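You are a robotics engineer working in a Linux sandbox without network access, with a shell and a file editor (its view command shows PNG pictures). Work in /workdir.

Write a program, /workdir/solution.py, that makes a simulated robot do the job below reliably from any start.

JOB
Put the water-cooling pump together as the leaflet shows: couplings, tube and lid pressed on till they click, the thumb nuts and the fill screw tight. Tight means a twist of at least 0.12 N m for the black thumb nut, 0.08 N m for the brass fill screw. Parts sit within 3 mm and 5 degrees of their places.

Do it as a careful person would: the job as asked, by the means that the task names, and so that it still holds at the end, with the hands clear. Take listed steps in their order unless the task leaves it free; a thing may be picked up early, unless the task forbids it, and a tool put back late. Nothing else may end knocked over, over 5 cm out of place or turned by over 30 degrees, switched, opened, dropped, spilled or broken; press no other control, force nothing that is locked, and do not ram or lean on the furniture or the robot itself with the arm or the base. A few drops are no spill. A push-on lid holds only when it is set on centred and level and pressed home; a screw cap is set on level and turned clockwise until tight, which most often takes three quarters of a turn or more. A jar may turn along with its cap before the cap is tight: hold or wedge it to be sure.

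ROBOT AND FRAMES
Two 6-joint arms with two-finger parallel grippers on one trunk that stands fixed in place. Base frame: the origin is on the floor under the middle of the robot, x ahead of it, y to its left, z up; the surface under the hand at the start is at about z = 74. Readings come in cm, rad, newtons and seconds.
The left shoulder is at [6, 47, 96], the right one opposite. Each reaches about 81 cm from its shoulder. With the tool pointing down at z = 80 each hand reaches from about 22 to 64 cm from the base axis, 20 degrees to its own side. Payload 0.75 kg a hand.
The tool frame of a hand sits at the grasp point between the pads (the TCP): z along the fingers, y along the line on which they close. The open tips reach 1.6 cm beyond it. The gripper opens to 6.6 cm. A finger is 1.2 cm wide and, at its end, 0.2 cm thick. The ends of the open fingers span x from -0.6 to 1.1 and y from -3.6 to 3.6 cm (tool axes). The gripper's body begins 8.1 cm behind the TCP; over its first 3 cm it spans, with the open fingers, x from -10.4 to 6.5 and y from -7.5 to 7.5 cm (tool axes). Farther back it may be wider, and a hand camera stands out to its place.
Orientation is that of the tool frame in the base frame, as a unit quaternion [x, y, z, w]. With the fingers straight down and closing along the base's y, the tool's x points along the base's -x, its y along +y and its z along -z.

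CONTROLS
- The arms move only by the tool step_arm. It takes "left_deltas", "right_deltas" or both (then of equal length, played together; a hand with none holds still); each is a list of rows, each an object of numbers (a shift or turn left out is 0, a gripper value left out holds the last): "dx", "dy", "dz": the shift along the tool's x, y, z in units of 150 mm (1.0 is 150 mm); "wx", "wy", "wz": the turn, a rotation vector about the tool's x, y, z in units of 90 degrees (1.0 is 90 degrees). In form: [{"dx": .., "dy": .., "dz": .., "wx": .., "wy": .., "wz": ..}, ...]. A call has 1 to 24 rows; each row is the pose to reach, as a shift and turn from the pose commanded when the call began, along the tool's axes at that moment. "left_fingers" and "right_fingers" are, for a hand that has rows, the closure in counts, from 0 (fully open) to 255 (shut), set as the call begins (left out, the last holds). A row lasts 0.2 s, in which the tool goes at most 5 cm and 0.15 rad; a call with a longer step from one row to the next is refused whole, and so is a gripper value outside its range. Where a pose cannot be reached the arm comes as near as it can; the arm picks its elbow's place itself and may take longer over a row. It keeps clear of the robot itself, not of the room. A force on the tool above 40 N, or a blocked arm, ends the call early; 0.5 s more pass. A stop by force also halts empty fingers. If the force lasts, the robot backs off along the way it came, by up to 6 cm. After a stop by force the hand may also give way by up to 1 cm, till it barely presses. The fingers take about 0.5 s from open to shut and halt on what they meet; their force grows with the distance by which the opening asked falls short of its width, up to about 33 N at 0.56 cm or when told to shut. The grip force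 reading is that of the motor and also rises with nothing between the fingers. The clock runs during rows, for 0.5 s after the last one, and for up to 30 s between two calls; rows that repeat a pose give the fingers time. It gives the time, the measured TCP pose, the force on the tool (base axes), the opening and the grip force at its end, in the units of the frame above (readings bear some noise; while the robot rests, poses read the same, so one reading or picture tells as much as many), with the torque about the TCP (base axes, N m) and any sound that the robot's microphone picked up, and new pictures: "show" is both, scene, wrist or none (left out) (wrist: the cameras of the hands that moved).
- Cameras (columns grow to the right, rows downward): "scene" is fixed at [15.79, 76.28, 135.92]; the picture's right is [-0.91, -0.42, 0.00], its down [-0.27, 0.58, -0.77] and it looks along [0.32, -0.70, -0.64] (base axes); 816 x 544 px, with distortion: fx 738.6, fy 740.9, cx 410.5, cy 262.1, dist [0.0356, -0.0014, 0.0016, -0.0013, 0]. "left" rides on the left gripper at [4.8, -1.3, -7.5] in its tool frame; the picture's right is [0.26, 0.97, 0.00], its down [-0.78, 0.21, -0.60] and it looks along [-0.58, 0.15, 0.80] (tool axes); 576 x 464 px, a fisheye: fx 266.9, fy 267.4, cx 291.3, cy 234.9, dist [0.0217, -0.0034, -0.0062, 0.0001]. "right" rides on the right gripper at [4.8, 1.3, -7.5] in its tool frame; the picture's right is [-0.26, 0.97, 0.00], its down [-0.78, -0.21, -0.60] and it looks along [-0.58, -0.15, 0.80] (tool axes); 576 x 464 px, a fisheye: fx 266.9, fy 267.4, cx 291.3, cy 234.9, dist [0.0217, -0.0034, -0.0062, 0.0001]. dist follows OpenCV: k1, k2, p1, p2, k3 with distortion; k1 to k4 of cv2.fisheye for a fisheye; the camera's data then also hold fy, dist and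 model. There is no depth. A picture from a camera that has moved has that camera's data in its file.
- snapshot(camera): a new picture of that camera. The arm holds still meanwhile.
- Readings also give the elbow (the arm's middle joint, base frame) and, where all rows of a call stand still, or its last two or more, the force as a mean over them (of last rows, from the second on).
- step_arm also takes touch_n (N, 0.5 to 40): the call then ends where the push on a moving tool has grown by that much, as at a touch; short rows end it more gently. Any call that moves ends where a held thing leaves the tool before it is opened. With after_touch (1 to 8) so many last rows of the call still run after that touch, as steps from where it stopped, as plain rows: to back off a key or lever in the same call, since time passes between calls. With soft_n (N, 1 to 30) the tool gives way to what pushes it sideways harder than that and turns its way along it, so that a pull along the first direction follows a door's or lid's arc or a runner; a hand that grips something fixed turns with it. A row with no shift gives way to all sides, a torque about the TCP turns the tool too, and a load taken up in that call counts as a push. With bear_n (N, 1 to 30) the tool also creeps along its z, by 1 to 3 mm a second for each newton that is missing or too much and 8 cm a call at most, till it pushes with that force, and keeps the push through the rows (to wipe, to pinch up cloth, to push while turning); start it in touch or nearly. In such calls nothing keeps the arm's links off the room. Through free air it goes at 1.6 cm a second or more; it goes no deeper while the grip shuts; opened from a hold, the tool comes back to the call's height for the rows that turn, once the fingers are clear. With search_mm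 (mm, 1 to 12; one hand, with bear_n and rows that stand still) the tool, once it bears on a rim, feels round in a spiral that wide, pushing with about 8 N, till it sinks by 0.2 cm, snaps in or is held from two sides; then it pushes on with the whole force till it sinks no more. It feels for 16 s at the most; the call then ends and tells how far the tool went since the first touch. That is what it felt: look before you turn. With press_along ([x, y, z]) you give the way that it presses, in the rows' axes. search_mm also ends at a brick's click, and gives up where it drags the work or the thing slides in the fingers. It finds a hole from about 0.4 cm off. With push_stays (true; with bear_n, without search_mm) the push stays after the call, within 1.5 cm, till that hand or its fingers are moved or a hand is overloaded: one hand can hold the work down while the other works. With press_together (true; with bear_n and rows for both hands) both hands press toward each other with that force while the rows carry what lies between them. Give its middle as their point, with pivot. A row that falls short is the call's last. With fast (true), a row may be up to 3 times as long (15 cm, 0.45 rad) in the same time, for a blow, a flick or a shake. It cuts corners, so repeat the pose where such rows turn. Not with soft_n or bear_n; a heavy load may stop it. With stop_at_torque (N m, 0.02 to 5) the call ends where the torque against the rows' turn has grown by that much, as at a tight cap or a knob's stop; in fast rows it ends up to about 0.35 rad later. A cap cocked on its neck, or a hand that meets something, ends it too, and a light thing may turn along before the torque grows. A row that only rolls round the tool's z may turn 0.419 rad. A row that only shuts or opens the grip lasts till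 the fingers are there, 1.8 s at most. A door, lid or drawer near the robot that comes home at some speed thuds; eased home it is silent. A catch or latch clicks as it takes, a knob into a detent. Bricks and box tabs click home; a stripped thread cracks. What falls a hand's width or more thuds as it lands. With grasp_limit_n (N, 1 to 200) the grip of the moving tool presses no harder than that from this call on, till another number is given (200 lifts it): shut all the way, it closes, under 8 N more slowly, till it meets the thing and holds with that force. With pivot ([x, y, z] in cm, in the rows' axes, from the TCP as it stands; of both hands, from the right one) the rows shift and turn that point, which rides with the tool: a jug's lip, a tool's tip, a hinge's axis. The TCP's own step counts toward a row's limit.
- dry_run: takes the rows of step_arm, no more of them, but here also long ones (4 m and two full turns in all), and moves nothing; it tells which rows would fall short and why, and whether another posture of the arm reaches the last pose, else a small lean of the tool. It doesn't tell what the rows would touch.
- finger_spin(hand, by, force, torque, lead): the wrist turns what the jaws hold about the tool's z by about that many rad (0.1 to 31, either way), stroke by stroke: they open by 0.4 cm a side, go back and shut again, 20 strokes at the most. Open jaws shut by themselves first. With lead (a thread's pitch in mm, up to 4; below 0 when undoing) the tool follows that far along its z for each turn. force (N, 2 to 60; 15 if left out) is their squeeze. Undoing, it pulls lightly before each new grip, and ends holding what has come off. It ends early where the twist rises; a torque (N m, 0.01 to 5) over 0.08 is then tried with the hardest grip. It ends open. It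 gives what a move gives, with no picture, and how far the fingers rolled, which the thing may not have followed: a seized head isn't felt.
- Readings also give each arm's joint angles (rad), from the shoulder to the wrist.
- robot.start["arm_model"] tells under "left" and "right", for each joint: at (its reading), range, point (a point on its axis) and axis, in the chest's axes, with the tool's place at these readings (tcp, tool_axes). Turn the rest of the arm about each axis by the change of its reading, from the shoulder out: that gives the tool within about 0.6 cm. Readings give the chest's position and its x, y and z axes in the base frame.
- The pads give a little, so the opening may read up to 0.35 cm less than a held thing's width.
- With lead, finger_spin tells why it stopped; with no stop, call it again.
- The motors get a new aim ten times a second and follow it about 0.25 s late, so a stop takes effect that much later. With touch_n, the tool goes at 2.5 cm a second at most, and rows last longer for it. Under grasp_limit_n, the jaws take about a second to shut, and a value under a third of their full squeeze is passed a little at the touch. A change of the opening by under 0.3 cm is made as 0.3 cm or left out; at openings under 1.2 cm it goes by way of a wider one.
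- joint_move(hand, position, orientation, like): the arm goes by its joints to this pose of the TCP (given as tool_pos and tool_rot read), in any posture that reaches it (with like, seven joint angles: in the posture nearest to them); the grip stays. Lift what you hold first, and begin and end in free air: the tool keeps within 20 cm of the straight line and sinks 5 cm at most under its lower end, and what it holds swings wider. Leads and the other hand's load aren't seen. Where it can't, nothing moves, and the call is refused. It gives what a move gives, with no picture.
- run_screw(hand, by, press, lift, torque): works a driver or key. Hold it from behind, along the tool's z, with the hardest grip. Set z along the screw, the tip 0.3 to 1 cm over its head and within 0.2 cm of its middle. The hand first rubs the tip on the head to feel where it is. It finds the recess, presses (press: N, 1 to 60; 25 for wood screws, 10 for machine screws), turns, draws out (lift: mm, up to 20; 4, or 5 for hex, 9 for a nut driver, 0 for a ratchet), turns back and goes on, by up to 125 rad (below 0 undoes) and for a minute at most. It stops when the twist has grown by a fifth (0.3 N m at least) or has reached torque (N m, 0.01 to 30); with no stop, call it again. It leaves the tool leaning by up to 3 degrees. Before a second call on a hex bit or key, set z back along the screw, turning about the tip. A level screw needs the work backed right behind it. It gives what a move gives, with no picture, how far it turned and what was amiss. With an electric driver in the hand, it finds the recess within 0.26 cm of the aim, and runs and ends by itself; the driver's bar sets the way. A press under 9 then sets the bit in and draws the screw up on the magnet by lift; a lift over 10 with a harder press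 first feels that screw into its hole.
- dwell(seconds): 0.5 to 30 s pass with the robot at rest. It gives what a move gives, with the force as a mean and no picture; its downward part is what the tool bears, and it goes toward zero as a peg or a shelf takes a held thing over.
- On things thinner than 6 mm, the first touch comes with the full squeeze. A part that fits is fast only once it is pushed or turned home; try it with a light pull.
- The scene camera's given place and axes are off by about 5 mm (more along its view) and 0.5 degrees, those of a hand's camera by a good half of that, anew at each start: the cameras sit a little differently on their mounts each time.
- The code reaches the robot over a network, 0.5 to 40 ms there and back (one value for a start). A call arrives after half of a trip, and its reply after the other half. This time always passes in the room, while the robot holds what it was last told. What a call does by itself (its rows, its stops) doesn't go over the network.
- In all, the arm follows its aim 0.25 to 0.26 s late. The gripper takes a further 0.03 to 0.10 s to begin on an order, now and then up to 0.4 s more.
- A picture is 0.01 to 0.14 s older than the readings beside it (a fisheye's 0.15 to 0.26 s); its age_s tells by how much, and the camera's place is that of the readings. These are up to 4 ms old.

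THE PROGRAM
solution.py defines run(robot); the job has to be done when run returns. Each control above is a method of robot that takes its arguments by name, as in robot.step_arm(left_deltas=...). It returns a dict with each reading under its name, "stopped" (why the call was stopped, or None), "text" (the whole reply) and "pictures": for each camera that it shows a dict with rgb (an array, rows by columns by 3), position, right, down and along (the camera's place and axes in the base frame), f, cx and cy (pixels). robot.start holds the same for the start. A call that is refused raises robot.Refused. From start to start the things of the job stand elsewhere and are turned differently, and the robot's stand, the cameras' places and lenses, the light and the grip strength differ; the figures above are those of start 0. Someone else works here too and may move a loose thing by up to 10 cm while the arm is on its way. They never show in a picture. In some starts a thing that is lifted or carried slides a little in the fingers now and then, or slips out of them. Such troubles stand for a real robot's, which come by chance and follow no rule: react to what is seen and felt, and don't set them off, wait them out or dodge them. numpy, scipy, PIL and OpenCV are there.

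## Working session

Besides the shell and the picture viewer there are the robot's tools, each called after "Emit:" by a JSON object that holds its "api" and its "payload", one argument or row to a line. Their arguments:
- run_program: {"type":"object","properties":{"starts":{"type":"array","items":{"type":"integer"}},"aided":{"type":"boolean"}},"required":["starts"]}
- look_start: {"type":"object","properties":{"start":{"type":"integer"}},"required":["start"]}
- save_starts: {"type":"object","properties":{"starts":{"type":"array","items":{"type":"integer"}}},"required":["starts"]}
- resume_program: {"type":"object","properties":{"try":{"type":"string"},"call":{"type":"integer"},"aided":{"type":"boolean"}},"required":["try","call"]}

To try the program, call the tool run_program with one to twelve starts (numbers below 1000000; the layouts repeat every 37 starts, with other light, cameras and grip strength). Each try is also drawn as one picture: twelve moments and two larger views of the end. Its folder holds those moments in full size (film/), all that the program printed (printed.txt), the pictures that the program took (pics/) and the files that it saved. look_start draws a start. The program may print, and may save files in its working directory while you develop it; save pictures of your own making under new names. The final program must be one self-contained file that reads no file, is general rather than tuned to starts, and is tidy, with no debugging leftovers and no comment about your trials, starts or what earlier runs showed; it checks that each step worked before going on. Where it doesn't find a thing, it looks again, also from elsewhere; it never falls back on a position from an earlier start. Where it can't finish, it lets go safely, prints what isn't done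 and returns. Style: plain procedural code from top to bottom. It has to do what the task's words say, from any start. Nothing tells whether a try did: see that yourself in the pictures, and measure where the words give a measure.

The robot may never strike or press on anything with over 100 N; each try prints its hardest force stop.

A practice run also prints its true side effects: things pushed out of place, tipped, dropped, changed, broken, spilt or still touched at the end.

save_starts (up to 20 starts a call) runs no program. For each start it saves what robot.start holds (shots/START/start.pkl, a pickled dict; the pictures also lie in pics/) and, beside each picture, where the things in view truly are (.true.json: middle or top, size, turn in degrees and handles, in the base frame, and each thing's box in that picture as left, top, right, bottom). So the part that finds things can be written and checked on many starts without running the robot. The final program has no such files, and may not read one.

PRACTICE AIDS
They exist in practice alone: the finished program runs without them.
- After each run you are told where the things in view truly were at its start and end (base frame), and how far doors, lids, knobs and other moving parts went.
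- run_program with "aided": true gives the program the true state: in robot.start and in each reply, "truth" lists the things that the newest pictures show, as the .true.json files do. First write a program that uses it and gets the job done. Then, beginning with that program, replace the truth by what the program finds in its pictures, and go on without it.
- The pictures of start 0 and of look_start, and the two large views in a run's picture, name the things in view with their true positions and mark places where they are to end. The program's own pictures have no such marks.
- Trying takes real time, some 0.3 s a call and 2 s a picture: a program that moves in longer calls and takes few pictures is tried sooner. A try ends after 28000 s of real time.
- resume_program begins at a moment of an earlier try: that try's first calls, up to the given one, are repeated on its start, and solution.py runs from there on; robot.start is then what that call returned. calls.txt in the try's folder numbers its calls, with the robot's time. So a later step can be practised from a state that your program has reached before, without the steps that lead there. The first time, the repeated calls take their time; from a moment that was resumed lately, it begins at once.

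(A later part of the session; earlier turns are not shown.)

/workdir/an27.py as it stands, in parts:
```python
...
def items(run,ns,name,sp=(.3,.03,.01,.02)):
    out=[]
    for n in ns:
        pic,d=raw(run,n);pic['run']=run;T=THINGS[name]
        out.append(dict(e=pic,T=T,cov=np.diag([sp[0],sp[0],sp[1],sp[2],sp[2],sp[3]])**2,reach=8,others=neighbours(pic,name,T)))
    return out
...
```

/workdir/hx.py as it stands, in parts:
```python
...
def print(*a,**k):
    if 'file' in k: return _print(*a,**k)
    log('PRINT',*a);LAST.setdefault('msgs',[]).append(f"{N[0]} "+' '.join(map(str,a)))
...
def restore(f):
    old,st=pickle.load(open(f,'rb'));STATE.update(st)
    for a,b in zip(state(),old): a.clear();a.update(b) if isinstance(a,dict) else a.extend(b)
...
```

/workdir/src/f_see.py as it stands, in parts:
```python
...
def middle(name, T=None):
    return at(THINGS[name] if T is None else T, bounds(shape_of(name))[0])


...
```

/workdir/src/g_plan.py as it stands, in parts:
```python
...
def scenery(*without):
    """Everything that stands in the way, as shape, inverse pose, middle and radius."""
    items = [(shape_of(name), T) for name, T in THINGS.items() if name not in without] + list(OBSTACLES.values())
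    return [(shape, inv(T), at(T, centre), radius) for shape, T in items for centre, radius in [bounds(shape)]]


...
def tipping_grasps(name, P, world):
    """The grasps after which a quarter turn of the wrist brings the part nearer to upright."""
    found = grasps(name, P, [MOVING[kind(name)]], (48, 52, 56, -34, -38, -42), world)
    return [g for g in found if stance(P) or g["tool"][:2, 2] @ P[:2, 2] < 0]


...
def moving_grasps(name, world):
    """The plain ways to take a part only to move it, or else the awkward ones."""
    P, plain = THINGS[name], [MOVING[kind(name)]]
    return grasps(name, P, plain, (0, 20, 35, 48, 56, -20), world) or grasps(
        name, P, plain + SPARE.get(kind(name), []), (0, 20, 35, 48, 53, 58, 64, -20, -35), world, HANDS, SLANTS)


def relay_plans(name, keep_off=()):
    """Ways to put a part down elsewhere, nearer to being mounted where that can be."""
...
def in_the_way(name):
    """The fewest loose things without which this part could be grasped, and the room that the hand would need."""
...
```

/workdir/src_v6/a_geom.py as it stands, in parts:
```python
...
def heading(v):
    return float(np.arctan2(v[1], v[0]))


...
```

```bash
cd /workdir && cat src/i_job.py
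```

```text
# ---------------------------------------------------------------- mounting

# Heights over the seat: where a part is lined up, where it is lowered to, and what shows that it went in.
DESCENT = {"impeller": (0.7, 0.12, 0.5), "ring": (1.1, 1.1, 9), "top": (3.15, 1.9, 2.4), "nut": (1.0, 0.2, 9),
           "coupling": (1.15, 0.6, 0.7), "strainer": (1.4, 0.1, 0.6), "tube": (1.35, 0.2, 0.6), "lid": (1.2, 0.45, 0.7),
           "screw": (1.1, 0.45, 9)}
# The angle through which a thread runs, its length, and the torques to be met in turn; at the second it is tight.
THREADS = {"nut": (38.0, 0.46, (0.05, 0.13, 0.15, 0.18)), "screw": (30.4, 0.74, (0.04, 0.09, 0.105, 0.12))}
COVERS = {"top": ("impeller", "ring"), "tube": ("strainer",)}
ROLL = 2.83
NUDGES = [(0, 0), (0, 0), (0.12, 0), (-0.12, 0), (0, 0.12), (0, -0.12), (0.22, 0), (-0.22, 0)]


def check_pump(pic, reach):
    """Updates the pump's pose from a picture. False if it isn't where it was."""
    seek = relocate if reach > 20 else refit
    T, score, count, _ = seek(pic, "body", level(THINGS["body"]), (0.4, 0.06, 0.003, 0.03), reach)
    note("pump", score, count, gap(THINGS["body"], T))
    if score > 0.55 and count > 25:
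        THINGS["body"] = T
    return score > 0.55 and count > 25


def follow_pump(pic, reach):
    if not (check_pump(pic, reach) or check_pump(pic, 40)):
        forget("body")
        raise Mishap("the pump is not where it was")


def offset(name):
    """How far a part is from its seat, in the pump's axes."""
    return at(inv(THINGS["body"]), THINGS[name][:3, 3]) - SEATS[name]


def give_up(name, hand, reason):
    """Takes the held part off the pump and puts it on the table, to start afresh."""
    rise(hand, HOVER[kind(name)] + 1.2 - offset(name)[2], 1.0)
    put_away(hand)
    raise Mishap(reason % name)


def check_hold(name, hand, pic):
    """Makes sure that the part is still held so that it can be mounted."""
    seen_well = check_grip(hand, pic)
    planned, grip = ARM[hand]["plan"]["grip"], ARM[hand]["grip"]
    askew = angle_between(planned[:3, 2], grip[:3, 2]) > (4 if kind(name) in THREADED else 8) * DEG
    if askew or norm(gap(planned, grip)[:3]) > 1.2 or not seen_well:
        give_up(name, hand, "the %s has slid in the fingers")


def approach(name, hand):
    """Brings the held part over its seat. Returns the pose on the pump that it is to get."""
    poses = seat_poses(name, hand, ARM[hand]["grip"], scenery(name))
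    pose = next((p["pose"] for p in poses[:8] if arm_gets_there(hand, holding(hand, p["pose"]))), None)
    if pose is None:
        give_up(name, hand, "the hand can't take the %s to its seat")
    local, clear = inv(THINGS["body"]) @ pose, (HOVER[kind(name)] + 1.2) * Z
    over, found = shifted(holding(hand, pose), clear), []
    views = [lifted(hand, over, over[2, 3] + (3.5 if name == "tube" else 0.5))]
    if name == "top":
        beside = [shifted(over, y * over[:3, 1]) for y in (7, -7)]
        views = sorted((T for T in beside if strain(hand, T, OPEN, scenery(name), 0) < np.inf),
                       key=lambda T: norm(gap(tool(hand), T)[:3]))
    for T in views:
        travel(hand, over if T is None else T)
        pic = look(hand)
        check_hold(name, hand, pic)
        follow_pump(pic, 14)
        found.append(THINGS["body"])
    if len(found) > 1:
        THINGS["body"] = twisted(found[0], gap(*found) / 2, found[0][:3, 3])
    over = shifted(holding(hand, THINGS["body"] @ local), clear)
    if norm(gap(tool(hand), over)[:2]) > 0.6:
        travel(hand, over)
    return local


def over_seat(hand, local, height, nudge):
    return shifted(holding(hand, THINGS["body"] @ local), height * Z + tool(hand)[:3, :2] @ nudge)


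def line_up(name, hand, local, height, nudge, tolerance=0.07):
    """Holds the part at this height over its seat, centred by what the camera shows."""
    for _ in range(4):
        settle(hand, over_seat(hand, local, height, nudge), tolerance)
        pic = look(hand)
        check_hold(name, hand, pic)
        if name != "top":
            check_pump(pic, 0)
        miss = norm((over_seat(hand, local, height, nudge) @ ARM[hand]["grip"] - THINGS[name])[:2, 3])
        seen("lined", name)
        if miss < tolerance:
            break
    show(pic, name, "body")
    if miss > 0.6:
        give_up(name, hand, "the %s can't be lined up")


def sink(name, hand, height):
    """Lowers the held part to a height over its seat. Returns the height that it gets to."""
    move(hand, shifted(tool(hand), (height - offset(name)[2]) * Z), 0.5)
    check_width(hand)
    seen("sunk", name)
    return offset(name)[2]


def press_home(hand, T, entered):
    """Pushes ever harder until there is a click, while the wrist keeps the tool over its final pose T."""
    arm = ARM[hand]
    for force in np.arange(1, 34, 1.5):
        here = shifted(tool(hand), -0.06 * Z)
        aim, miss = pressing(hand, here, force), gap(here, T)
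        if miss[2] > 0.9 or force > 12 and -miss[2] > entered:
            break
        steer = np.linalg.solve(jacobian(hand, arm["q"] + arm["zero"])[:2, 3:5], miss[:2])
        aim[3:5] += steer + np.clip(steer / 0.002, -1, 1) * FRICTION[3:5]
        play(hand, [aim] * 2)
        note("  push", force, T[:3, :3].T @ gap(T, tool(hand))[:3], arm["force"])
        if STATE["clicked"] or norm(arm["force"]) > 34:
            break
    ease = 0.7 * np.sign(jacobian(hand, arm["q"])[2]) * FRICTION * [0, 1, 1, 0, 0, 0]
    play(hand, [arm["q"] - SAG, arm["q"] - SAG + ease, arm["q"] - SAG + ease])
    return STATE["clicked"]


def press_lid(hand, local):
    """Lets go of the lid, which stands in the tube, and pushes it home with the fingertips."""
    R, head = tool(hand)[:3, :3], at(THINGS["body"] @ local, SHAPES["lid"][-1]["z"][1] * Z)
    T = frame(head - R @ [0.35, 0, 1.6], R)
    release(hand, MOUNTING["lid"]["opening"])
    move(hand, shifted(T, 1.5 * Z), 0.7)
    open_to(hand, 3.0)
    settle(hand, shifted(T, 1.0 * Z))
    move(hand, shifted(T, 0.4 * Z), 0.5)
    try:
        if not press_home(hand, T, 1.0):
            raise Mishap("the lid does not click")
    finally:
        rise(hand, 1.0, 0.7)
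    return True


def roll(hand, by, rate, **options):
    """Rolls the wrist by this angle. Returns how far it got, and whether a torque stopped it."""
    arm = ARM[hand]
    start, count = arm["q"][5], min(24, int(abs(by) / rate) + 1)
    rows = [{"wz": float(by * (k + 1) / count / (90 * DEG))} for k in range(count)]
    stopped = call("step_arm", **{hand + "_deltas": rows}, **options)["stopped"]
    arm["aim"] = arm["q"].copy() if stopped else arm["aim"] + by * np.eye(6)[5]
    return arm["q"][5] - start, "torque" in (stopped or "")


def resists(hand):
    """Whether a thread holds the part in the fingers against a light pull."""
    before = tool(hand)
    move(hand, shifted(before, 0.55 * Z), 0.5)
    note("pulled", gap(before, tool(hand))[:3], ARM[hand]["force"])
    held = tool(hand)[2, 3] - before[2, 3] + 0.04 * ARM[hand]["force"][2] < 0.08
    move(hand, before, 0.5)
    return held


def insert(name, hand, local, nudge):
    """One try at setting the held part into its seat. True if it went in."""
    part = kind(name)
    start, depth, entered = DESCENT[part]
    if offset(name)[2] > HOVER[part] > start + 1:
        line_up(name, hand, local, HOVER[part], (0, 0), 0.25)
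    line_up(name, hand, local, start, nudge)
    reached = sink(name, hand, depth) if depth < start else start
    if part in PRESSED:
        done = STATE["clicked"] or press_home(hand, over_seat(hand, local, 0, nudge), entered)
        if part == "lid" and not done and offset(name)[2] < entered:
            done = press_lid(hand, local)
        seen("clicked", name, done)
    elif part in THREADED:
        turned = roll(hand, ROLL - ARM[hand]["aim"][5], 0.3, stop_at_torque=0.08)[0]
        check_width(hand)
        done = resists(hand)
        seen("threaded", name, done)
        if done:
            TURNED[name] = turned
    else:
        done = reached < entered and (part != "top" or sink(name, hand, -0.2) < 0.22)
    if not done:
        rise(hand, start + 0.4 - offset(name)[2], 0.5)
    return done


def centre_ring(hand, pic):
    """While the ring hangs on the collar, nudges it to the middle between the fingers. Returns the last picture."""
    for _ in range(4):
        follow_pump(pic, 6)
        seat, world = at(THINGS["body"], SEATS["ring"]), scenery("ring")
        P, score, _, _ = refit(pic, "ring", frame(seat), (0.3, 0.25, 0.1, 0.02), 8)
        THINGS["ring"] = P
        seen("hangs", "ring", score, P[:3, 2])
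        if score < 0.5 or norm(P[:2, 2]) + 0.2 * (P[2, 3] - seat[2]) < 0.065:
            break
        low = unit(P[:3, 2] * [1, 1, 0])
        T = min((frame(seat - 0.1 * low - R @ [0.35, 0, 1.7], R) for R in map(pointing, YAWS)),
                key=lambda T: strain(hand, shifted(T, 0.3 * Z), 6.2, world) + 6 * abs(T[:3, 0] @ low))
        open_to(hand, 6.2)
        travel(hand, shifted(T, 1.8 * Z))
        settle(hand, shifted(T, 0.6 * Z), 0.1)
        move(hand, shifted(tool(hand), (T[2, 3] - tool(hand)[2, 3]) * Z), 0.5)
        open_to(hand, 4.85)
        seen("squeezed", "ring", gap(T, tool(hand))[:3], ARM[hand]["width"])
        open_to(hand, 6.2)
        pic = step_back(hand, "ring")
    return pic


def sits(hand, pic, name):
    """Whether the picture shows the part on its seat. If not, it counts as lost."""
    MOUNTED.pop(name, None)
    if name == "ring":
        pic = centre_ring(hand, pic)
    follow_pump(pic, 6)
    P = THINGS["body"] @ frame(SEATS[name])
    score = refit(pic, name, P, (0.08, 0.04, 0.015, 0.01))[1]
    THINGS[name], rival, _, _ = refit(pic, name, P, (0.3, 0.25, 0.1, 0.02), 8)
    seen("left", name, score, rival, THINGS[name][:3, 2])
    show(pic, name, "body")
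    forget(name)
    if score > max(CONVINCING[kind(name)] - 0.15, rival - 0.15):
        MOUNTED[name] = np.array(SEATS[name], float)
    return name in MOUNTED


def mount(name, hand):
    part, STATE["clicked"] = kind(name), False
    local = approach(name, hand)
    try:
        if not any(insert(name, hand, local, nudge) for nudge in NUDGES):
            give_up(name, hand, "the %s does not go in")
    except Mishap:
        if not (part in PRESSED and STATE["clicked"] or name in TURNED):
            raise
    release(hand, {"ring": 0.9, "impeller": 4.4}.get(part, MOUNTING[part]["opening"]))
    THINGS[name] = THINGS["body"] @ local
    seen("released", name)
    if part in PRESSED + THREADED:
        MOUNTED[name] = np.array(SEATS[name], float)
        del THINGS[name]
        if part in PRESSED:
            rise(hand, 1.5, 0.7)
    elif not sits(hand, step_back(hand, name), name):
        raise Mishap("the %s does not sit right" % name)


def regrip(name, hand, pad):
    """Shuts the fingers afresh on a part that its thread holds. False if they miss it."""
    grip, R = MOUNTING[kind(name)], pointing(heading(-tool(hand)[:3, 0]))
    follow_pump(look(hand), 6)
    settle(hand, frame(at(THINGS["body"], MOUNTED[name] + grip["point"]) - R @ [pad, 0, grip["pad"][1]], R), 0.12)
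    shut(hand, 200)
    return abs(ARM[hand]["width"] - 2 * SHAPES[kind(name)][-1]["r"]) < 0.4


def screw_down(name):
    """Turns a part that its thread holds, in long strokes while it runs freely, then in short ones until tight."""
    (angle, length, torques), grip = THREADS[kind(name)], MOUNTING[kind(name)]
    point = at(THINGS["body"], MOUNTED[name] + grip["point"])
    hand = min(seat_hands(name, THINGS["body"]) or HANDS, key=lambda h: norm(tool(h)[:3, 3] - point))
    arm, stops, beyond, misses = ARM[hand], 0, 0, 0
    if norm(tool(hand)[:3, 3] - point) > 2:
        travel(hand, frame(point + 4 * Z, pointing(radial(hand, point))))
        open_to(hand, grip["opening"])
        follow_pump(look(hand), 14)
    for _ in range(30):
        left = angle - TURNED[name]
        MOUNTED[name] = SEATS[name] + length * max(0, left) / angle * Z
        free = left > 0.7 and not stops
        by = min(left - 0.3, 2 * ROLL) if free else 0.55
        if arm["aim"][5] + by > ROLL:
            roll(hand, -ROLL - arm["aim"][5], 0.41)
        misses = 0 if regrip(name, hand, 0.05 if free else 0.22) else misses + 1
        if not misses:
            turned, stopped = roll(hand, by, 0.4 if free else 0.125, stop_at_torque=torques[stops])
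            TURNED[name] += turned
            stops = stops + stopped if stopped or left < 1.5 else 0
            beyond += stops > 1
            seen("stroke", name, TURNED[name] / 2 / np.pi, turned, stops, arm["width"])
        release(hand, grip["opening"])
        if stops == len(torques) or beyond > 4:
            MOUNTED[name] = np.array(SEATS[name], float)
            del TURNED[name]
            return rise(hand, 2.0, 1.0)
        if misses > 2:
            THINGS[name] = THINGS["body"] @ frame(MOUNTED.pop(name))
            forget(name)
            del TURNED[name]
            raise Mishap("the %s is not on its thread" % name)
    if not (regrip(name, hand, 0.35) and resists(hand)):
        THINGS[name] = THINGS["body"] @ frame(SEATS[name] + length * Z)
        del MOUNTED[name], TURNED[name]
        STATE["loose"] = name
    release(hand, grip["opening"])
    raise Mishap("the %s does not get tight" % name)


# ---------------------------------------------------------------- the job

def survey_poses():
    return [(hand, frame((x, side * y, z), pointing(side * yaw * DEG, pitch * DEG)))
            for hand, side in zip(HANDS, (1, -1)) for x, y, z, yaw, pitch in SURVEY]


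def wake(start):
    for hand in HANDS:
        read_arm_model(start, hand)
    read(start)
    for hand in HANDS:
        ARM[hand]["aim"] = ARM[hand]["q"] - SAG


def survey():
    """Looks the table over with both hands, learns their errors and finds the things."""
    shots = []
    for hand, T in survey_poses():
        if STATE.get("busy") != hand:
            move(other(hand), home(other(hand)), 3.5, arc=True)
            STATE["busy"] = hand
        with contextlib.suppress(Mishap):
            move(hand, T, 3.5, arc=True)
            shots.append(shoot(hand))
    for hand in HANDS:
        find_mount(hand, [shot for shot in shots if shot["hand"] == hand])
    pics = [develop(shot) for shot in shots]
    calibrate(pics)
    map_table(pics)
    inventory(pics, 3)


def search(name):
    """Looks for a thing, first around where it was last seen, then everywhere."""
    busy, pics = STATE["busy"], []
    centre = LAST_SEEN[name][:3, 3] * [1, 1, 0] + TABLE * Z if name in LAST_SEEN else np.array([40, 0, TABLE])
    points = centre + np.array([r * way(yaw) for r in (3, 7, 11) for yaw in YAWS])
    views = sorted(survey_poses(), key=lambda v: -(in_view(*v, points) / np.linalg.norm(points - v[1][:3, 3], axis=1)).sum())
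    yaws = radial(busy, centre) + np.array([0, -70, 70]) * DEG
    views[:0] = [(busy, frame(centre - 3 * way(yaw), pointing(yaw))) for yaw in yaws]
    floor = TABLE + 13 + 7 * (name == "body" and "strainer" in MOUNTED)
    rise(busy, floor - tool(busy)[2, 3])
    for count, (hand, T) in enumerate(views, 1):
        held, poses = ARM[hand]["held"], (lifted(hand, T, floor + up) for up in (0, 4, 8, 12))
        T = next((U for U in poses if U is not None and from_trunk(U) > 0.5
                  and room(scenery(held), U, loaded_points(hand)) > 1.5), None)
        if T is not None:
            travel(hand, T)
            if not held:
                open_wide(hand)
            pics.append(look(hand))
            pics[-1]["free"][covered(pics[-1], [(shape_of(held), THINGS[held])] if held else [])] = 0
        if count in (3, 7, 13, len(views)):
            gone = {thing: THINGS.pop(thing) for thing in list(THINGS) if count > 3 and is_gone(pics, thing)}
            inventory(pics, 3 if count > 3 else 1)
            THINGS.update({**gone, **THINGS})
            if name in THINGS:
                return
    raise Mishap("the %s is nowhere to be seen" % name)


def recover():
    """Brings the hands to rest, clear of the work, after a mishap."""
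    hand = STATE["busy"]
    arm = ARM[hand]
    play(hand, [arm["q"] - SAG] * 5)
    name = arm["held"]
    if name and arm["width"] < 0.15:
        forget(name)
    elif name == "body" or name and "body" in THINGS and norm(offset(name) / [0.4, 0.4, DESCENT[kind(name)][0] - 0.4]) < 1:
        release(hand, arm["plan"]["opening"])
    elif name:
        arm["girth"] = arm["width"]
    elif arm["width"] < 2.4:
        open_to(hand, arm["width"] + 1.2)
    rise(hand, 3)


def review(name):
    """Goes to look whether a part that nothing holds is on its seat."""
    seat = at(THINGS["body"], SEATS[name])
    hand = min(HANDS, key=lambda h: stretch(h, seat))
    yaw, height = radial(hand, seat), {"strainer": 9.5, "top": 7}.get(name, 4.5)
    travel(hand, lifted(hand, frame(seat - 2 * way(yaw), pointing(yaw)), seat[2] + height))
    open_wide(hand)
    return sits(hand, look(hand), name)


def take_stock(name):
    """After a mishap: carries on with a part that has got onto its seat, or checks the loose ones that it will cover."""
    P = THINGS[name]
    if not on_seat(name, P):
        for part in COVERS.get(name, ()) if middle(name)[2] < TABLE + 5 else ():
            if not review(part):
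                raise Mishap("the %s has left its seat" % part)
    elif kind(name) in THREADED and STATE.pop("loose", None) != name:
        MOUNTED[name], TURNED[name] = np.array(SEATS[name], float), 0.0
        del THINGS[name]
    elif kind(name) not in THREADED + PRESSED and not review(name):
        THINGS[name] = P


def install(name, again):
    """One attempt at a step of the leaflet."""
    if "body" not in THINGS:
        search("body")
    for hand in HANDS:
        if ARM[hand]["held"]:
            put_away(hand)
    for thing in sorted(missing(), key=lambda thing: thing != name):
        if thing in missing() and (thing == name or thing not in UNSEEN):
            UNSEEN.add(thing)
            search(thing)
            UNSEEN.remove(thing)
    if again and name in THINGS:
        take_stock(name)
    if not STATE.get("placed") or pump_cost(THINGS["body"]) == np.inf:
        place_pump(False)
        STATE["placed"] = True
    if name not in MOUNTED:
        mount(name, bring(name))
    if name in TURNED:
        screw_down(name)


def undone():
    return [name for name in SEATS if name not in MOUNTED or name in TURNED]


def assemble():
    attempts = dict.fromkeys(SEATS, 0)
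    while undone() and attempts[undone()[0]] < 8:
        name = undone()[0]
        mark(name)
        attempts[name] += 1
        try:
            install(name, attempts[name] > 1)
        except Mishap as mishap:
            print("%s: %s" % (name, mishap))
            with contextlib.suppress(Mishap):
                recover()


def run(robot):
    STATE["robot"] = robot
    wake(robot.start)
    survey()
    assemble()
    finish()


def finish():
    for hand in HANDS:
        with contextlib.suppress(Mishap):
            if ARM[hand]["held"]:
                put_away(hand)
    with contextlib.suppress(Mishap):
        travel(STATE["busy"], home(STATE["busy"]))
    print("Not done: " + ", ".join(undone()) if undone() else "The pump is assembled.")
```

```bash
cd /workdir && cat su.py vw.py zc.py ed.py sx.py; grep -n "PRINT\|=====" runs/050_start28/log.txt | tail -30
```

```text
import sys,re,glob
for d in sorted(glob.glob(f'runs/{sys.argv[1]}_start*')):
    L=open(d+'/log.txt').read().split('\n');print('==',d,[l for l in L if ' END ' in l])
    S={}
    for l in L:
        m=re.match(r'\s*(\d+) stroke (nut \d|screw) \[.*?\] (\S+) (\S+) (\d) (\S+)(?: TRUE \[(.*?)\] tilt (\d+) yaw (-?\d+))?',l)
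        if m: S.setdefault(m[2],[]).append(m)
        if 'PRINT' in l or 'CRASH' in l or ('  >' in l and 'snap' not in l): print('  ',l[:200])
    if len(sys.argv)>2:
        for n,ms in S.items():
            print('  ',n,len(ms),'turns',ms[-1][3],' '.join(f"{m[4]}/{m[5]}@{m[9]}" for m in ms[-6:]),'z',ms[-1][7] and ms[-1][7].split()[-1])
    print('   tilts',[re.search(r'tilt (\d+)',l)[1] for l in L if ' clicked ' in l and 'tilt' in l],'relays',sum(' relay ' in l for l in L),'sinks',sum(' sunk ' in l for l in L),'nudges',sum(' squeezed ' in l for l in L))
# vw.py RUN n[:name[:crop]] ...  -> v/a.png
from hx import *
import hx
hx.note=lambda *a:None
ims=[];run=sys.argv[1]
for a in sys.argv[2:]:
    if '_start' in a: run=a;continue
    a=a.split(':');pic,d=raw(run,int(a[0]));names=[a[1]] if len(a)>1 and a[1] else list(d.get('names',[]))
    names=[n for n in names if n in THINGS];crop=int(a[2]) if len(a)>2 else (260 if names else 0)
    z=480/crop if crop else 480/576
    im=draw(pic,[(shape_of(n),THINGS[n]) for n in names],z=z)
    if crop: im=cv2.getRectSubPix(im,(480,400),tuple(map(float,np.clip(project(pic,middle(names[0])) if names else np.array([288,130.]),[0,crop*.41],576)*z)))
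    else: im=cv2.copyMakeBorder(im,0,400-im.shape[0],0,480-im.shape[1],0)
    cv2.putText(im,f"{run[4:]} {d['n']} {' '.join(names)}",(5,15),0,.5,(0,255,255),1);ims.append(im)
n=min(len(ims),3)
while len(ims)%n: ims.append(ims[0]*0)
cv2.imwrite('v/a.png',np.vstack([np.hstack(ims[i:i+n]) for i in range(0,len(ims),n)]))
# zc.py RUN n:name[:crop] ... raw crops without overlay
from hx import *
ims=[];run=sys.argv[1]
for a in sys.argv[2:]:
    if '_start' in a: run=a;continue
    a=a.split(':');pic,d=raw(run,int(a[0]));c=int(a[2]) if len(a)>2 else 80
    T=THINGS.get(a[1],d['things'].get(a[1]));im=(255*(pic['rgb'][...,::-1]/255.)**.6).astype(np.uint8)
    im=cv2.resize(cv2.getRectSubPix(im,(c,c),tuple(map(float,project(pic,middle(a[1],T))))),(320,320),interpolation=cv2.INTER_CUBIC)
    cv2.putText(im,f"{run[4:]} {d['n']}",(5,15),0,.5,(0,255,255),1);ims.append(im)
n=min(len(ims),4)
while len(ims)%n: ims.append(ims[0]*0)
cv2.imwrite('v/a.png',np.vstack([np.hstack(ims[i:i+n]) for i in range(0,len(ims),n)]))
import re
def sub(f,a,b):
    f='/workdir/src/'+f;s=open(f).read();assert s.count(a)==1,(f,a,s.count(a));open(f,'w').write(s.replace(a,b))
def swap(f,name,new):
    f='/workdir/src/'+f;s=open(f).read();i=s.index('\ndef %s('%name)+1;m=re.search(r'\n\n\n|\n\Z',s[i:]);open(f,'w').write(s[:i]+new.strip('\n')+s[i+m.start():])
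"""Practice of the recovery: the harness itself lets each part fall once."""
import hx
from hx import *
def stress(robot,todo,prob=.7,times=1):
    rs=np.random.RandomState(int(abs(robot.start['left_tool_pos'][0]*1000))%100000);_travel=hx.travel;dropped={}
    def travel(hand,goal,pace=3.5):
        name=ARM[hand]['held']
        if name in todo and dropped.get(name,0)<times and STATE['busy']==hand and norm(gap(tool(hand),goal)[:2])>3 and rs.rand()<prob:
            least,legs=route(hand,tool(hand),goal,scenery(name),loaded_points(hand))
            if least>.5 and len(legs)==3:
                dropped[name]=dropped.get(name,0)+1
                if rs.rand()<.4: rise(hand,rs.uniform(2,4))
                else: move(hand,legs[0][0]);move(hand,between(hand,legs[0][0],legs[1][0],min(1,rs.uniform(.15,1.1)),True),arc=True)
                hx.log('DROP',name,middle(name))
                open_to(hand,min(OPEN,ARM[hand]['width']+1.5));shut(hand,20)
                raise Mishap('let fall for practice')
        return _travel(hand,goal,pace)
    hx.travel=travel
    hx.undone=lambda:[n for n in todo if n not in MOUNTED or n in TURNED]
    def screw_down(name): TURNED.pop(name);MOUNTED[name]=SEATS[name]+THREADS[kind(name)][1]*Z*.9;rise(STATE['busy'],2,1)
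    hx.screw_down=screw_down
95: 139 PRINT ring: let fall for practice
96: 141 ===== ring t 319.3 cpu 53.61
114: 196 ===== top t 430.7 cpu 61.5
121: 211 PRINT top: let fall for practice
122: 213 ===== top t 456.8 cpu 62.91
147: 258 ===== nut 1 t 538.8 cpu 67.76
153: 275 PRINT nut 1: let fall for practice
154: 277 ===== nut 1 t 576.0 cpu 68.28
181: 324 ===== coupling 1 t 663.4 cpu 70.34
188: 344 PRINT coupling 1: let fall for practice
189: 346 ===== coupling 1 t 710.5 cpu 70.83
227: 428 ===== strainer t 846.4 cpu 73.9
240: 475 PRINT strainer: let fall for practice
241: 477 ===== strainer t 934.0 cpu 75.0
264: 519 ===== tube t 998.2 cpu 77.85
270: 536 PRINT tube: let fall for practice
271: 538 ===== tube t 1037.9 cpu 78.33
309: 621 ===== lid t 1188.7 cpu 81.36
315: 636 PRINT lid: let fall for practice
316: 638 ===== lid t 1223.3 cpu 81.89
353: 699 ===== screw t 1311.5 cpu 84.49
361: 724 PRINT screw: the screw is not where it was
362: 726 ===== screw t 1355.9 cpu 85.26
411: 803 PRINT screw: let fall for practice
412: 805 ===== screw t 1537.8 cpu 96.81
513:1016 PRINT screw: the screw does not go in
514:1018 ===== screw t 2062.9 cpu 103.99
596:1183 PRINT screw: the screw does not go in
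597:1185 ===== screw t 2494.2 cpu 108.51
691:1365 PRINT screw: the screw does not go in
```

```bash
cd /workdir && sed -n '/^ 13[0-9]/,$p' runs/050_start23/log.txt | cut -c1-170 | head -120
```

```text
 132 DROP impeller [ 34.27 -14.47  83.99]
 133   > ['heard: thud']
 134 PRINT impeller: let fall for practice
 136 ===== impeller t 284.1 cpu 42.46
 145 seen impeller 0.34 [ 34.07 -15.92  75.71] [-0.54  0.84 -0.  ]
 157 seen impeller 0.65 [ 34.05 -15.97  75.17] [-0.  0. -1.]
 157 seen impeller 0.32 [ 34.08 -16.08  75.71] [-0.52  0.85 -0.  ]
 157 seen impeller 0.65 [ 34.05 -15.97  75.17] [-0.  0. -1.]
 157 seen impeller 0.32 [ 34.08 -16.08  75.71] [-0.52  0.85 -0.  ]
 157 seen impeller 0.92 [ 34.02 -15.95  75.56] [-0.04  0.26 -0.97]
 157 seen impeller 0.92 [ 34.02 -15.95  75.56] [-0.04  0.25 -0.97]
 157 seen impeller 0.91 [ 34.03 -15.95  75.56] [-0.04  0.25 -0.97]
 157 seen impeller 0.91 [ 34.02 -15.95  75.57] [-0.04  0.25 -0.97]
 157 seen impeller 0.47 [35.1  -4.99 78.19] [-0.19  0.04  0.98]
 158 relay nut 4 right [ 35.35 -25.51  76.1 ] 0 0 [ 59. -38.  74.]
 161 check nut 4 1.0 48 [-0.02 -0.02  0.03  0.   -0.    0.05]
 166 took nut 4 1.49 1.55
 168 grip nut 4 0.96 [ 0.08 -0.01  0.05 -0.    0.03 -0.05] 1.49
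 172 grip nut 4 0.86 [ 0.09 -0.    0.01  0.    0.01 -0.05] 1.49
 174 down nut 4 [ 0.08  0.31  0.1   0.01 -0.   -0.  ]
 181 check nut 4 0.98 65 [-0.   -0.01  0.03 -0.    0.    0.  ]
 182 relay nut 3 right [ 28.55 -24.68  76.05] 0 0 [ 53. -14.  74.]
 185 check nut 3 1.0 50 [ 0.03  0.01  0.06  0.   -0.    0.06]
 189 took nut 3 1.49 1.55
 191 grip nut 3 0.91 [ 0.03 -0.01  0.1  -0.    0.02 -0.06] 1.49
 194 grip nut 3 0.92 [ 0.04 -0.    0.08  0.    0.   -0.06] 1.49
 196 down nut 3 [ 0.04 -0.01  0.11 -0.    0.   -0.  ]
 203 check nut 3 1.0 54 [-0.06 -0.04  0.03 -0.    0.    0.07]
 204 relay coupling 2 right [ 51.36 -20.73  75.61] -34 0 [ 47. -40.  74.]
 208 check coupling 2 0.72 101 [-0.06  0.01 -0.   -0.   -0.    0.03]
 208 flipped 0.41
 214 took coupling 2 1.66 1.7
 216 grip coupling 2 0.78 [-0.05 -0.04  0.03  0.01  0.    0.  ] 1.66
 221 grip coupling 2 0.75 [ 0.01 -0.02 -0.01  0.    0.    0.  ] 1.66
 223 down coupling 2 [ 0.16  0.05  0.05  0.   -0.    0.  ]
 230 check coupling 2 0.67 145 [-0.03  0.01 -0.   -0.   -0.   -0.  ]
 230 flipped 0.5
 231 relay tube right [ 28.5  -38.32  76.96] 35 0 [52.07 -8.38 76.43]
 235 check tube 0.88 361 [ 0.08  0.04  0.06  0.   -0.01 -0.  ]
 243 took tube 4.61 4.55
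 245 grip tube 0.75 [-0.09  0.04 -0.06 -0.    0.02  0.01] 4.61
 247 DROP tube [ 47.91 -17.5   81.74]
 249 PRINT impeller: let fall for practice
 251 ===== impeller t 494.2 cpu 58.16
 261 seen tube 0.75 [ 48.42 -18.1   76.42] [-0.64  0.77 -0.  ]
 261 seen tube 0.44 [ 53.41 -24.12  76.46] [ 0.64 -0.77  0.01]
 262 relay tube right [ 47.71 -17.26  76.92] 20 0 [49.93  0.38 76.43]
 266 check tube 0.77 310 [-0.02  0.    0.13 -0.   -0.   -0.01]
 272 took tube 4.56 4.55
 274 grip tube 0.8 [ 0.02  0.15 -0.05 -0.   -0.   -0.02] 4.56
 279 grip tube 0.77 [ 0.01  0.15 -0.04 -0.   -0.   -0.02] 4.56
 281 down tube [-0.02 -0.03  0.1  -0.   -0.   -0.  ]
 288 check tube 0.76 306 [-0.69 -0.08  0.15  0.02  0.01  0.02]
 289 relay tube right [50.84 -5.84 76.54] -38 0 [ 53. -22.  74.]
 294 check tube 0.78 245 [ 0.02  0.04  0.04  0.    0.   -0.  ]
 299 took tube 4.51 4.55
 301 grip tube 0.91 [-0.02  0.06  0.06 -0.   -0.01  0.01] 4.51
 305 grip tube 0.67 [-0.03  0.05  0.07  0.   -0.01  0.  ] 4.51
 307 down tube [ 0.24  0.12  0.1   0.01 -0.01 -0.  ]
 315 check tube 0.64 277 [ 0.05  0.05  0.09  0.   -0.   -0.02]
 316 relay tube right [ 53.54 -21.7   80.29] 0 0 [49. -6. 74.]
 319 check tube 0.55 267 [-0.1  -0.   -0.02  0.   -0.01 -0.01]
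 323 took tube 4.61 4.55
 325 rival 0.5 0.51 [-0.03  0.05  0.09 -0.01  0.01 -0.  ]
 325 grip tube 0.5 [-0.18  0.06  0.1  -0.01  0.    0.01] 4.61
 328 rival 0.55 0.55 [ 0.    0.06 -0.11 -0.01  0.01 -0.  ]
 328 grip tube 0.55 [-0.15  0.06 -0.09 -0.01 -0.    0.01] 4.61
 331 down tube [ 0.59  0.53  0.48  0.01 -0.02 -0.  ]
 336 check tube 0.52 240 [ 0.02 -0.08 -0.06  0.    0.   -0.01]
 337 relay tube right [50.   -5.26 80.23] 20 0 [ 53. -22.  74.]
 339 check tube 0.59 236 [-0.06 -0.01  0.3   0.   -0.01 -0.  ]
 344 took tube 4.61 4.55
 346 rival 0.57 0.57 [ 0.05  0.01 -0.    0.   -0.   -0.  ]
 346 grip tube 0.57 [ 0.01  0.01  0.13  0.   -0.01 -0.  ] 4.61
 351 grip tube 0.62 [ 0.    0.01  0.19  0.   -0.01 -0.  ] 4.61
 353 down tube [ 0.15  0.04  0.26  0.   -0.   -0.  ]
 360 check tube 0.55 237 [ 0.04 -0.04 -0.06  0.   -0.   -0.01]
 361 relay tube right [ 53.46 -21.85  80.14] 0 0 [49. -6. 74.]
 364 check tube 0.52 266 [-0.16 -0.06  0.01 -0.   -0.   -0.02]
 370 took tube 4.61 4.55
 372 rival 0.53 0.53 [-0.18  0.02 -0.02 -0.    0.01 -0.  ]
 372 grip tube 0.53 [-0.19  0.01  0.11 -0.    0.01  0.02] 4.61
 376 rival 0.58 0.58 [-0.15  0.03 -0.21 -0.    0.   -0.  ]
 376 grip tube 0.58 [-0.18  0.03 -0.06 -0.    0.    0.02] 4.61
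 379 down tube [ 0.32  0.24  0.23  0.01 -0.01 -0.  ]
 386 check tube 0.53 242 [ 0.07 -0.02 -0.03  0.   -0.   -0.01]
 387 relay tube right [49.54 -5.59 80.26] 20 0 [ 53. -22.  74.]
 389 check tube 0.58 238 [-0.09 -0.04  0.29  0.   -0.01 -0.  ]
 396 took tube 4.61 4.55
 398 rival 0.49 0.49 [-0.03 -0.03  0.04 -0.    0.    0.  ]
 398 grip tube 0.49 [-0.04 -0.03  0.   -0.    0.   -0.  ] 4.61
 403 rival 0.53 0.57 [-0.03 -0.03  0.1   0.01 -0.   -0.01]
 403 grip tube 0.53 [-0.03 -0.03  0.01 -0.    0.01 -0.01] 4.61
 405 down tube [-0.02 -0.01  0.22  0.    0.   -0.  ]
 412 check tube 0.58 231 [ 0.03  0.06  0.27  0.    0.   -0.  ]
 413 relay tube right [ 53.33 -21.8   80.46] 0 0 [ 57. -22.  74.]
 416 check tube 0.59 270 [-0.36 -0.23  0.04 -0.    0.01  0.  ]
 421 took tube 4.61 4.55
 423 rival 0.53 0.55 [-0.13 -0.03  0.32  0.    0.    0.  ]
 423 grip tube 0.53 [-0.1  -0.01  0.15  0.    0.   -0.  ] 4.61
 426 rival 0.54 0.57 [-0.12 -0.01  0.31  0.    0.   -0.  ]
 426 grip tube 0.54 [-0.09 -0.    0.15  0.    0.   -0.  ] 4.61
 428 down tube [ 0.22  0.13  0.2   0.   -0.01  0.  ]
 435 check tube 0.56 267 [ 0.01 -0.05 -0.03  0.   -0.01 -0.  ]
 435 PRINT impeller: the impeller does not get to the pump
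 437 ===== impeller t 820.5 cpu 83.49
 438 relay nut 3 right [ 53.06 -13.7   76.08] 0 0 [ 55. -36.  74.]
 441 check nut 3 0.97 52 [ 0.01  0.02  0.04  0.   -0.    0.07]
 445 took nut 3 1.49 1.55
 447 grip nut 3 0.87 [-0.05 -0.   -0.02 -0.    0.   -0.08] 1.49
 451 grip nut 3 0.86 [-0.07 -0.    0.02 -0.    0.02 -0.08] 1.49
 453 down nut 3 [ 0.05  0.14  0.06  0.01 -0.   -0.01]
 461 check nut 3 0.98 64 [-0.01 -0.02  0.04 -0.    0.    0.07]
 462 relay tube right [ 57.55 -21.71  80.17] 0 0 [ 53. -18.  74.]
 465 check tube 0.55 266 [-0.14 -0.05  0.01 -0.    0.   -0.  ]
 469 took tube 4.61 4.55
 471 rival 0.57 0.57 [-0.12  0.01 -0.12 -0.    0.01  0.  ]
 471 grip tube 0.57 [-0.02  0.01 -0.09 -0.    0.01 -0.  ] 4.61
 473 rival 0.55 0.54 [-0.11  0.01 -0.12 -0.    0.01  0.  ]
 473 grip tube 0.55 [-0.02  0.01 -0.08 -0.    0.01 -0.  ] 4.61
```

```bash
cd /workdir && ls runs/050_start23/ck/ && cat > t20.py <<'E'
from hx import *
import hx,glob
restore(glob.glob('runs/050_start23/ck/437_*')[0])
for n,T in THINGS.items(): print(n,middle(n),T[:3,2],heading(T[:3,0])/DEG,file=sys.stdout)
name='impeller';P=THINGS[name];world=scenery()
t=time.time()
L=moving_grasps(name,world);Tg=tipping_grasps(name,P,world)
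print(len(L),len(Tg),file=sys.stdout)
for g in L[:5]+Tg[:5]: print(g['hand'],g['pitch'],g['cost'],g['tool'][:3,3],file=sys.stdout)
print(in_the_way(name)[0],file=sys.stdout)
for p in relay_plans(name): print(p['hand'],p['pitch'],p['place'][:3,3],file=sys.stdout)
E
python t20.py; python vw.py 050_start23 145:impeller 157:impeller 150:impeller
```

```text
1035_1689.8_6.587.pkl
136_284.1_7.460.pkl
251_494.2_5.080.pkl
437_820.5_6.424.pkl
44_96.6_8.410.pkl
594_1052.4_6.589.pkl
752_1280.6_6.472.pkl
876_1458.1_6.677.pkl
body [35.36 -6.63 77.72] [0. 0. 1.] -79.70471363949682
fitting holder [ 42.09 -28.15  74.66] [0. 0. 1.] -90.11545701668486
lid [ 54.34 -29.87  75.04] [0. 0. 1.] -169.24614222865117
seal holder [30.7 14.3 74.9] [0. 0. 1.] -83.40599649629462
top [45.61 19.45 75.6 ] [0. 0. 1.] 89.04729466034163
ring [30.7  14.33 75.52] [0. 0. 1.] -83.90599685456114
screw [ 51.18 -39.81  75.  ] [-0. -0.  1.] 164.82417113514506
strainer [ 61.69 -24.6   76.76] [ 0. -0.  1.] 60.299017210757874
nut 1 [42.91  3.99 74.7 ] [-0. -0.  1.] 48.89708000695039
nut 2 [34.96 25.78 74.76] [-0.  0.  1.] 177.00635819358482
nut 3 [ 52.97 -14.04  74.72] [0. 0. 1.] -160.83325788353662
nut 4 [ 59.1  -37.71  74.72] [0. 0. 1.] 40.15064079938493
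coupling 1 [38.45 10.29 74.85] [ 0.55  0.84 -0.  ] 146.94124867123014
coupling 2 [ 47.12 -39.94  75.75] [-0.  0.  1.] 159.63015412124972
impeller [ 34.02 -15.95  75.56] [-0.04  0.26 -0.97] -98.87345211751077
tube [ 57.26 -21.88  78.48] [-0.01 -0.    1.  ] -105.14821189214891
5 5
right 48 4.308314068666979 [ 34.09 -16.31  75.98]
right 35 4.330008647281656 [ 34.05 -16.09  76.07]
right 20 4.369987849647922 [ 34.   -15.82  76.11]
right -20 4.4186776732883075 [ 34.12 -16.47  75.87]
right 56 4.744724964830414 [ 34.11 -16.43  75.9 ]
right -38 4.106628422649587 [ 34.15 -16.69  75.62]
right -34 4.237560635000536 [ 34.15 -16.65  75.68]
right 48 4.308314068666979 [ 34.09 -16.31  75.98]
right 52 4.541566955617101 [ 34.1  -16.37  75.94]
right 56 4.744724964830414 [ 34.11 -16.43  75.9 ]
('nut 3',)
```

View /workdir/v/a.png

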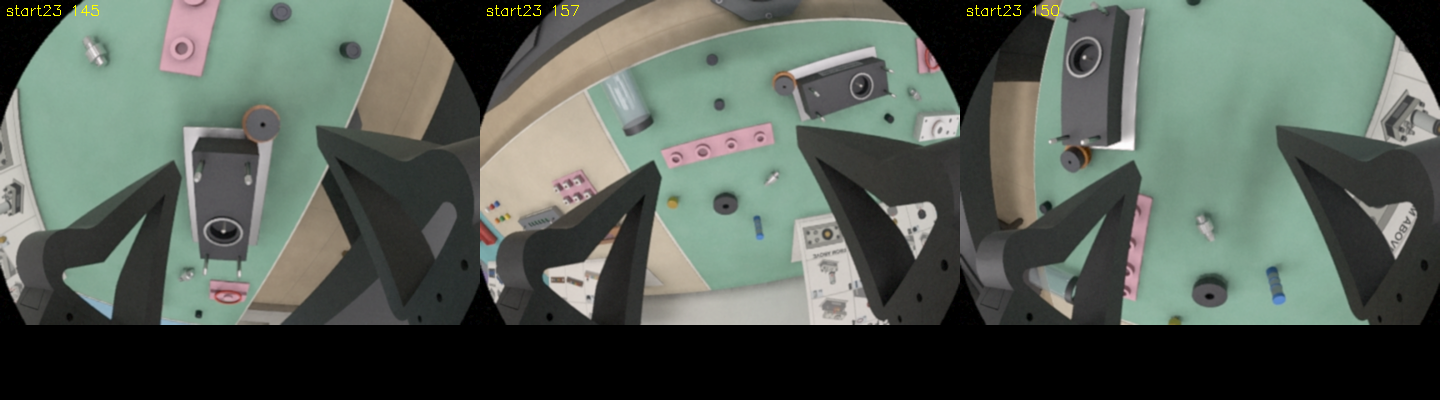

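```bash
cd /workdir && sed -n '353,470p' runs/050_start28/log.txt | cut -c1-170
```

```text
 699 ===== screw t 1311.5 cpu 84.49
 700 relay screw right [ 48.54 -22.94  76.75] 0 0 [31.  6. 74.]
 705 check screw 0.93 60 [-0.07  0.04  0.08  0.   -0.   -0.04]
 709 took screw 2.04 2.1
 711 grip screw 0.99 [ 0.01  0.01  0.08  0.   -0.03  0.04] 2.04
 715 grip screw 0.98 [ 0.01  0.02  0.08  0.   -0.02  0.04] 2.04
 717 down screw [ 0.24  0.21  0.23  0.   -0.01 -0.  ]
 724 check screw 0.44 59 [ 0.8  -0.82  0.03  0.    0.   -0.02]
 724 PRINT screw: the screw is not where it was
 726 ===== screw t 1355.9 cpu 85.26
 735 seen screw 0.55 [32.31  5.72 75.  ] [-0. -0.  1.]
 735 seen screw 0.5 [32.53  5.89 75.06] [-0.84 -0.54 -0.  ]
 735 seen screw 0.44 [32.39  5.55 75.06] [ 0.26  0.96 -0.  ]
 758 seen screw 0.58 [32.41  5.78 75.  ] [-0. -0.  1.]
 758 seen screw 0.57 [32.42  5.75 75.  ] [ 0. -0.  1.]
 758 seen screw 0.57 [32.44  5.75 75.  ] [ 0. -0.  1.]
 758 seen screw 0.57 [32.4   5.75 75.  ] [-0. -0.  1.]
 758 seen screw 0.56 [32.39  5.76 75.  ] [0. 0. 1.]
 758 seen screw 0.51 [32.47  5.92 75.06] [-0.78 -0.63 -0.  ]
 758 seen screw 0.49 [32.54  5.92 75.06] [-0.86 -0.51 -0.  ]
 758 seen screw 0.47 [32.31  5.59 75.06] [ 0.25  0.97 -0.  ]
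 758 seen screw 0.45 [32.38  6.15 75.06] [-0.17 -0.99  0.  ]
 758 seen screw 0.58 [32.41  5.78 75.  ] [-0. -0.  1.]
 758 seen screw 0.57 [32.42  5.75 75.  ] [ 0. -0.  1.]
 758 seen screw 0.57 [32.44  5.75 75.  ] [ 0. -0.  1.]
 758 seen screw 0.57 [32.4   5.75 75.  ] [-0. -0.  1.]
 758 seen screw 0.56 [32.39  5.76 75.  ] [0. 0. 1.]
 758 seen screw 0.51 [32.47  5.92 75.06] [-0.78 -0.63 -0.  ]
 758 seen screw 0.49 [32.54  5.92 75.06] [-0.86 -0.51 -0.  ]
 758 seen screw 0.47 [32.31  5.59 75.06] [ 0.25  0.97 -0.  ]
 758 seen screw 0.45 [32.38  6.15 75.06] [-0.17 -0.99  0.  ]
 758 seen screw 0.25 [21.27 28.73 75.06] [-0.56 -0.83  0.  ]
 758 seen screw 0.2 [20.12 29.68 75.06] [-0.68 -0.74 -0.  ]
 758 seen screw 0.85 [32.17  5.93 74.99] [ 0.62 -0.47  0.63]
 758 seen screw 0.85 [32.17  5.93 74.99] [ 0.62 -0.46  0.64]
 758 seen screw 0.85 [32.17  5.92 74.98] [ 0.62 -0.46  0.64]
 758 seen screw 0.67 [32.18  5.81 74.84] [ 0.55 -0.23  0.8 ]
 758 seen screw 0.61 [32.6   5.75 75.02] [-0.33 -0.14  0.93]
 758 seen screw 0.6 [32.38  5.88 74.46] [ 0.1  -0.15  0.98]
 758 seen screw 0.6 [32.57  5.81 74.54] [-0.4   0.01  0.92]
 758 seen screw 0.58 [32.62  5.77 74.87] [-0.4  -0.1   0.91]
 758 seen screw 0.56 [32.24  5.55 74.82] [0.01 0.63 0.77]
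 758 seen screw 0.46 [32.36  5.71 75.81] [ 0.26 -0.09 -0.96]
 758 seen screw 0.34 [32.9   5.12 76.8 ] [ 0.23 -0.3   0.92]
 758 seen screw 0.0 [47.98 20.9  91.08] [-0. -0.  1.]
 759 relay screw right [33.29  5.08 76.11] -34 0 [31. 10. 74.]
 764 check screw 0.95 67 [ 0.01 -0.08  0.01 -0.04 -0.05  0.03]
 769 took screw 2.01 2.1
 771 grip screw 0.91 [-0.05 -0.01  0.07  0.   -0.06 -0.  ] 2.01
 775 grip screw 0.93 [-0.03  0.    0.04 -0.   -0.04  0.  ] 2.01
 777 down screw [ 0.02 -0.18  0.13 -0.01  0.   -0.  ]
 784 check screw 0.98 77 [ 0.01 -0.01  0.03  0.    0.    0.06]
 785 bring screw left [31.13  9.65 76.78]
 791 check screw 0.88 61 [-0.07  0.03  0.04  0.    0.    0.  ]
 795 took screw 2.04 2.1
 797 grip screw 0.96 [ 0.05  0.   -0.17 -0.   -0.03 -0.  ] 2.04
 801 DROP screw [43.43 16.8  93.73]
 802   > ['heard: thud']
 803 PRINT screw: let fall for practice
 805 ===== screw t 1537.8 cpu 96.81
 817 seen screw 0.83 [40.71 22.56 75.  ] [-0. -0.  1.]
 817 seen screw 0.83 [40.71 22.57 75.  ] [-0.  0.  1.]
 817 seen screw 0.82 [40.71 22.56 75.  ] [0. 0. 1.]
 817 seen screw 0.84 [40.76 22.78 75.  ] [-0. -0. -1.]
 817 seen screw 0.84 [40.76 22.78 75.  ] [ 0. -0. -1.]
 817 seen screw 0.43 [40.7  22.65 75.06] [ 0.92 -0.38 -0.  ]
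 818 relay screw left [40.02 22.75 76.56] -20 0 [31. 10. 74.]
 824 check screw 1.0 50 [ 0.07  0.1  -0.65 -0.02  0.02 -0.07]
 829 took screw 2.04 2.1
 831 grip screw 0.94 [ 0.06  0.03  0.04 -0.03 -0.01  0.07] 2.04
 836 grip screw 0.99 [ 0.08  0.   -0.03 -0.03 -0.02  0.06] 2.04
 838 down screw [ 0.09 -0.02 -0.21  0.   -0.    0.01]
 845 check screw 1.0 47 [-0.01  0.05 -0.55 -0.   -0.01 -0.02]
 846 bring screw left [31.23  9.75 76.2 ]
 849 check screw 0.88 62 [-0.02  0.01  0.01  0.    0.    0.  ]
 855 took screw 2.04 2.1
 857 grip screw 0.95 [-0.02 -0.   -0.14  0.   -0.02 -0.  ] 2.04
 862 grip screw 0.96 [-0.01  0.   -0.15 -0.   -0.02 -0.  ] 2.04
 862 pump 0.89 586 [ 0.06  0.08 -0.   -0.   -0.   -0.  ]
 865 grip screw 0.96 [-0.01 -0.01 -0.15  0.   -0.02 -0.  ] 2.04
 865 pump 0.87 598 [-0.02 -0.    0.01  0.    0.    0.  ]
 865 lined screw [-0.01 -0.02  1.07] TRUE [-0.04 -0.11  1.64] tilt 179 yaw 298 ERR [0.08 0.02 0.57] left
 866 sunk screw [ 0.11 -0.09  0.45] 
 868 pulled [ 0.06 -0.1   0.51] [ 3.4 -2.4  0.2]
 869 threaded screw [-0.02 -0.11  0.57] False 
 879 grip screw 0.99 [-0.01 -0.01 -0.15  0.   -0.02 -0.  ] 2.04
 879 pump 0.86 596 [-0.02  0.02 -0.    0.    0.    0.  ]
 879 lined screw [0.03 0.05 1.03] TRUE [-0.04 -0.11  1.54] tilt 178 yaw 298 ERR [0.15 0.06 0.51] left
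 880 sunk screw [0.03 0.03 0.22] 
 882 pulled [ 0.13 -0.12  0.5 ] [11.2 -6.   0.1]
 883 threaded screw [-0.11 -0.13  0.35] False 
 893 grip screw 0.97 [-0.01 -0.01 -0.15 -0.   -0.02 -0.  ] 2.04
 893 pump 0.87 596 [-0.02 -0.   -0.    0.    0.    0.  ]
 893 lined screw [0.07 0.11 1.17] TRUE [ 0.03 -0.04  1.74] tilt 178 yaw 298 ERR [0.13 0.03 0.57] left
 894 sunk screw [0.07 0.11 0.76] 
 896 pulled [ 0.14 -0.06  0.47] [ 8.2 -5.2 -0.5]
 897 threaded screw [0.04 0.07 0.85] False 
 907 grip screw 0.94 [-0.04  0.   -0.12 -0.   -0.02 -0.  ] 2.04
 907 pump 0.86 595 [ 0.19 -0.03  0.   -0.   -0.   -0.  ]
 907 lined screw [ 0.12 -0.29  0.98] TRUE [ 0.03 -0.32  1.54] tilt 179 yaw 298 ERR [0.03 0.1  0.56] left
 911 grip screw 0.97 [-0.01 -0.02 -0.15  0.   -0.02 -0.  ] 2.04
 911 pump 0.87 596 [-0.17  0.01  0.    0.    0.    0.  ]
 911 lined screw [-0.08  0.07  1.09] TRUE [-0.11 -0.04  1.64] tilt 178 yaw 298 ERR [0.09 0.03 0.56] left
 915 grip screw 0.93 [-0.03 -0.   -0.13 -0.   -0.02 -0.  ] 2.04
 915 pump 0.86 598 [ 0.03  0.05 -0.01  0.   -0.   -0.  ]
 915 lined screw [-0.03 -0.22  1.08] TRUE [-0.12 -0.32  1.64] tilt 179 yaw 298 ERR [0.09 0.08 0.57] left
 919 grip screw 0.91 [-0.02 -0.01 -0.14  0.   -0.02 -0.  ] 2.04
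 919 pump 0.87 595 [-0.03 -0.06  0.   -0.    0.    0.  ]
 919 lined screw [-0.   -0.05  1.06] TRUE [-0.04 -0.25  1.54] tilt 178 yaw 298 ERR [0.19 0.03 0.49] left
 920 sunk screw [ 0.   -0.16  0.35] 
 922 pulled [ 0.16 -0.05  0.62] [10.8 -6.4  1.2]
 923 threaded screw [ 0.02 -0.13  0.64] False 
 933 grip screw 0.9 [-0.01 -0.01 -0.16  0.   -0.02 -0.  ] 2.04
 933 pump 0.89 595 [ 0.    0.05 -0.    0.   -0.   -0.  ]
 933 lined screw [0.17 0.02 1.11] TRUE [ 0.1  -0.11  1.64] tilt 178 yaw 298 ERR [0.12 0.05 0.53] left
 934 sunk screw [ 0.2  -0.15  0.53] 
 936 pulled [ 0.1  -0.02  0.54] [-2.5  1.3 -1.3]
 937 threaded screw [ 0.02 -0.07  0.71] False 
```

```bash
cd /workdir && python zc.py 050_start28 705:screw:70 784:screw:70 791:screw:70 797:screw:90 824:screw:70 845:screw:70 849:screw:70 857:screw:90
```

```text
(no output)
```

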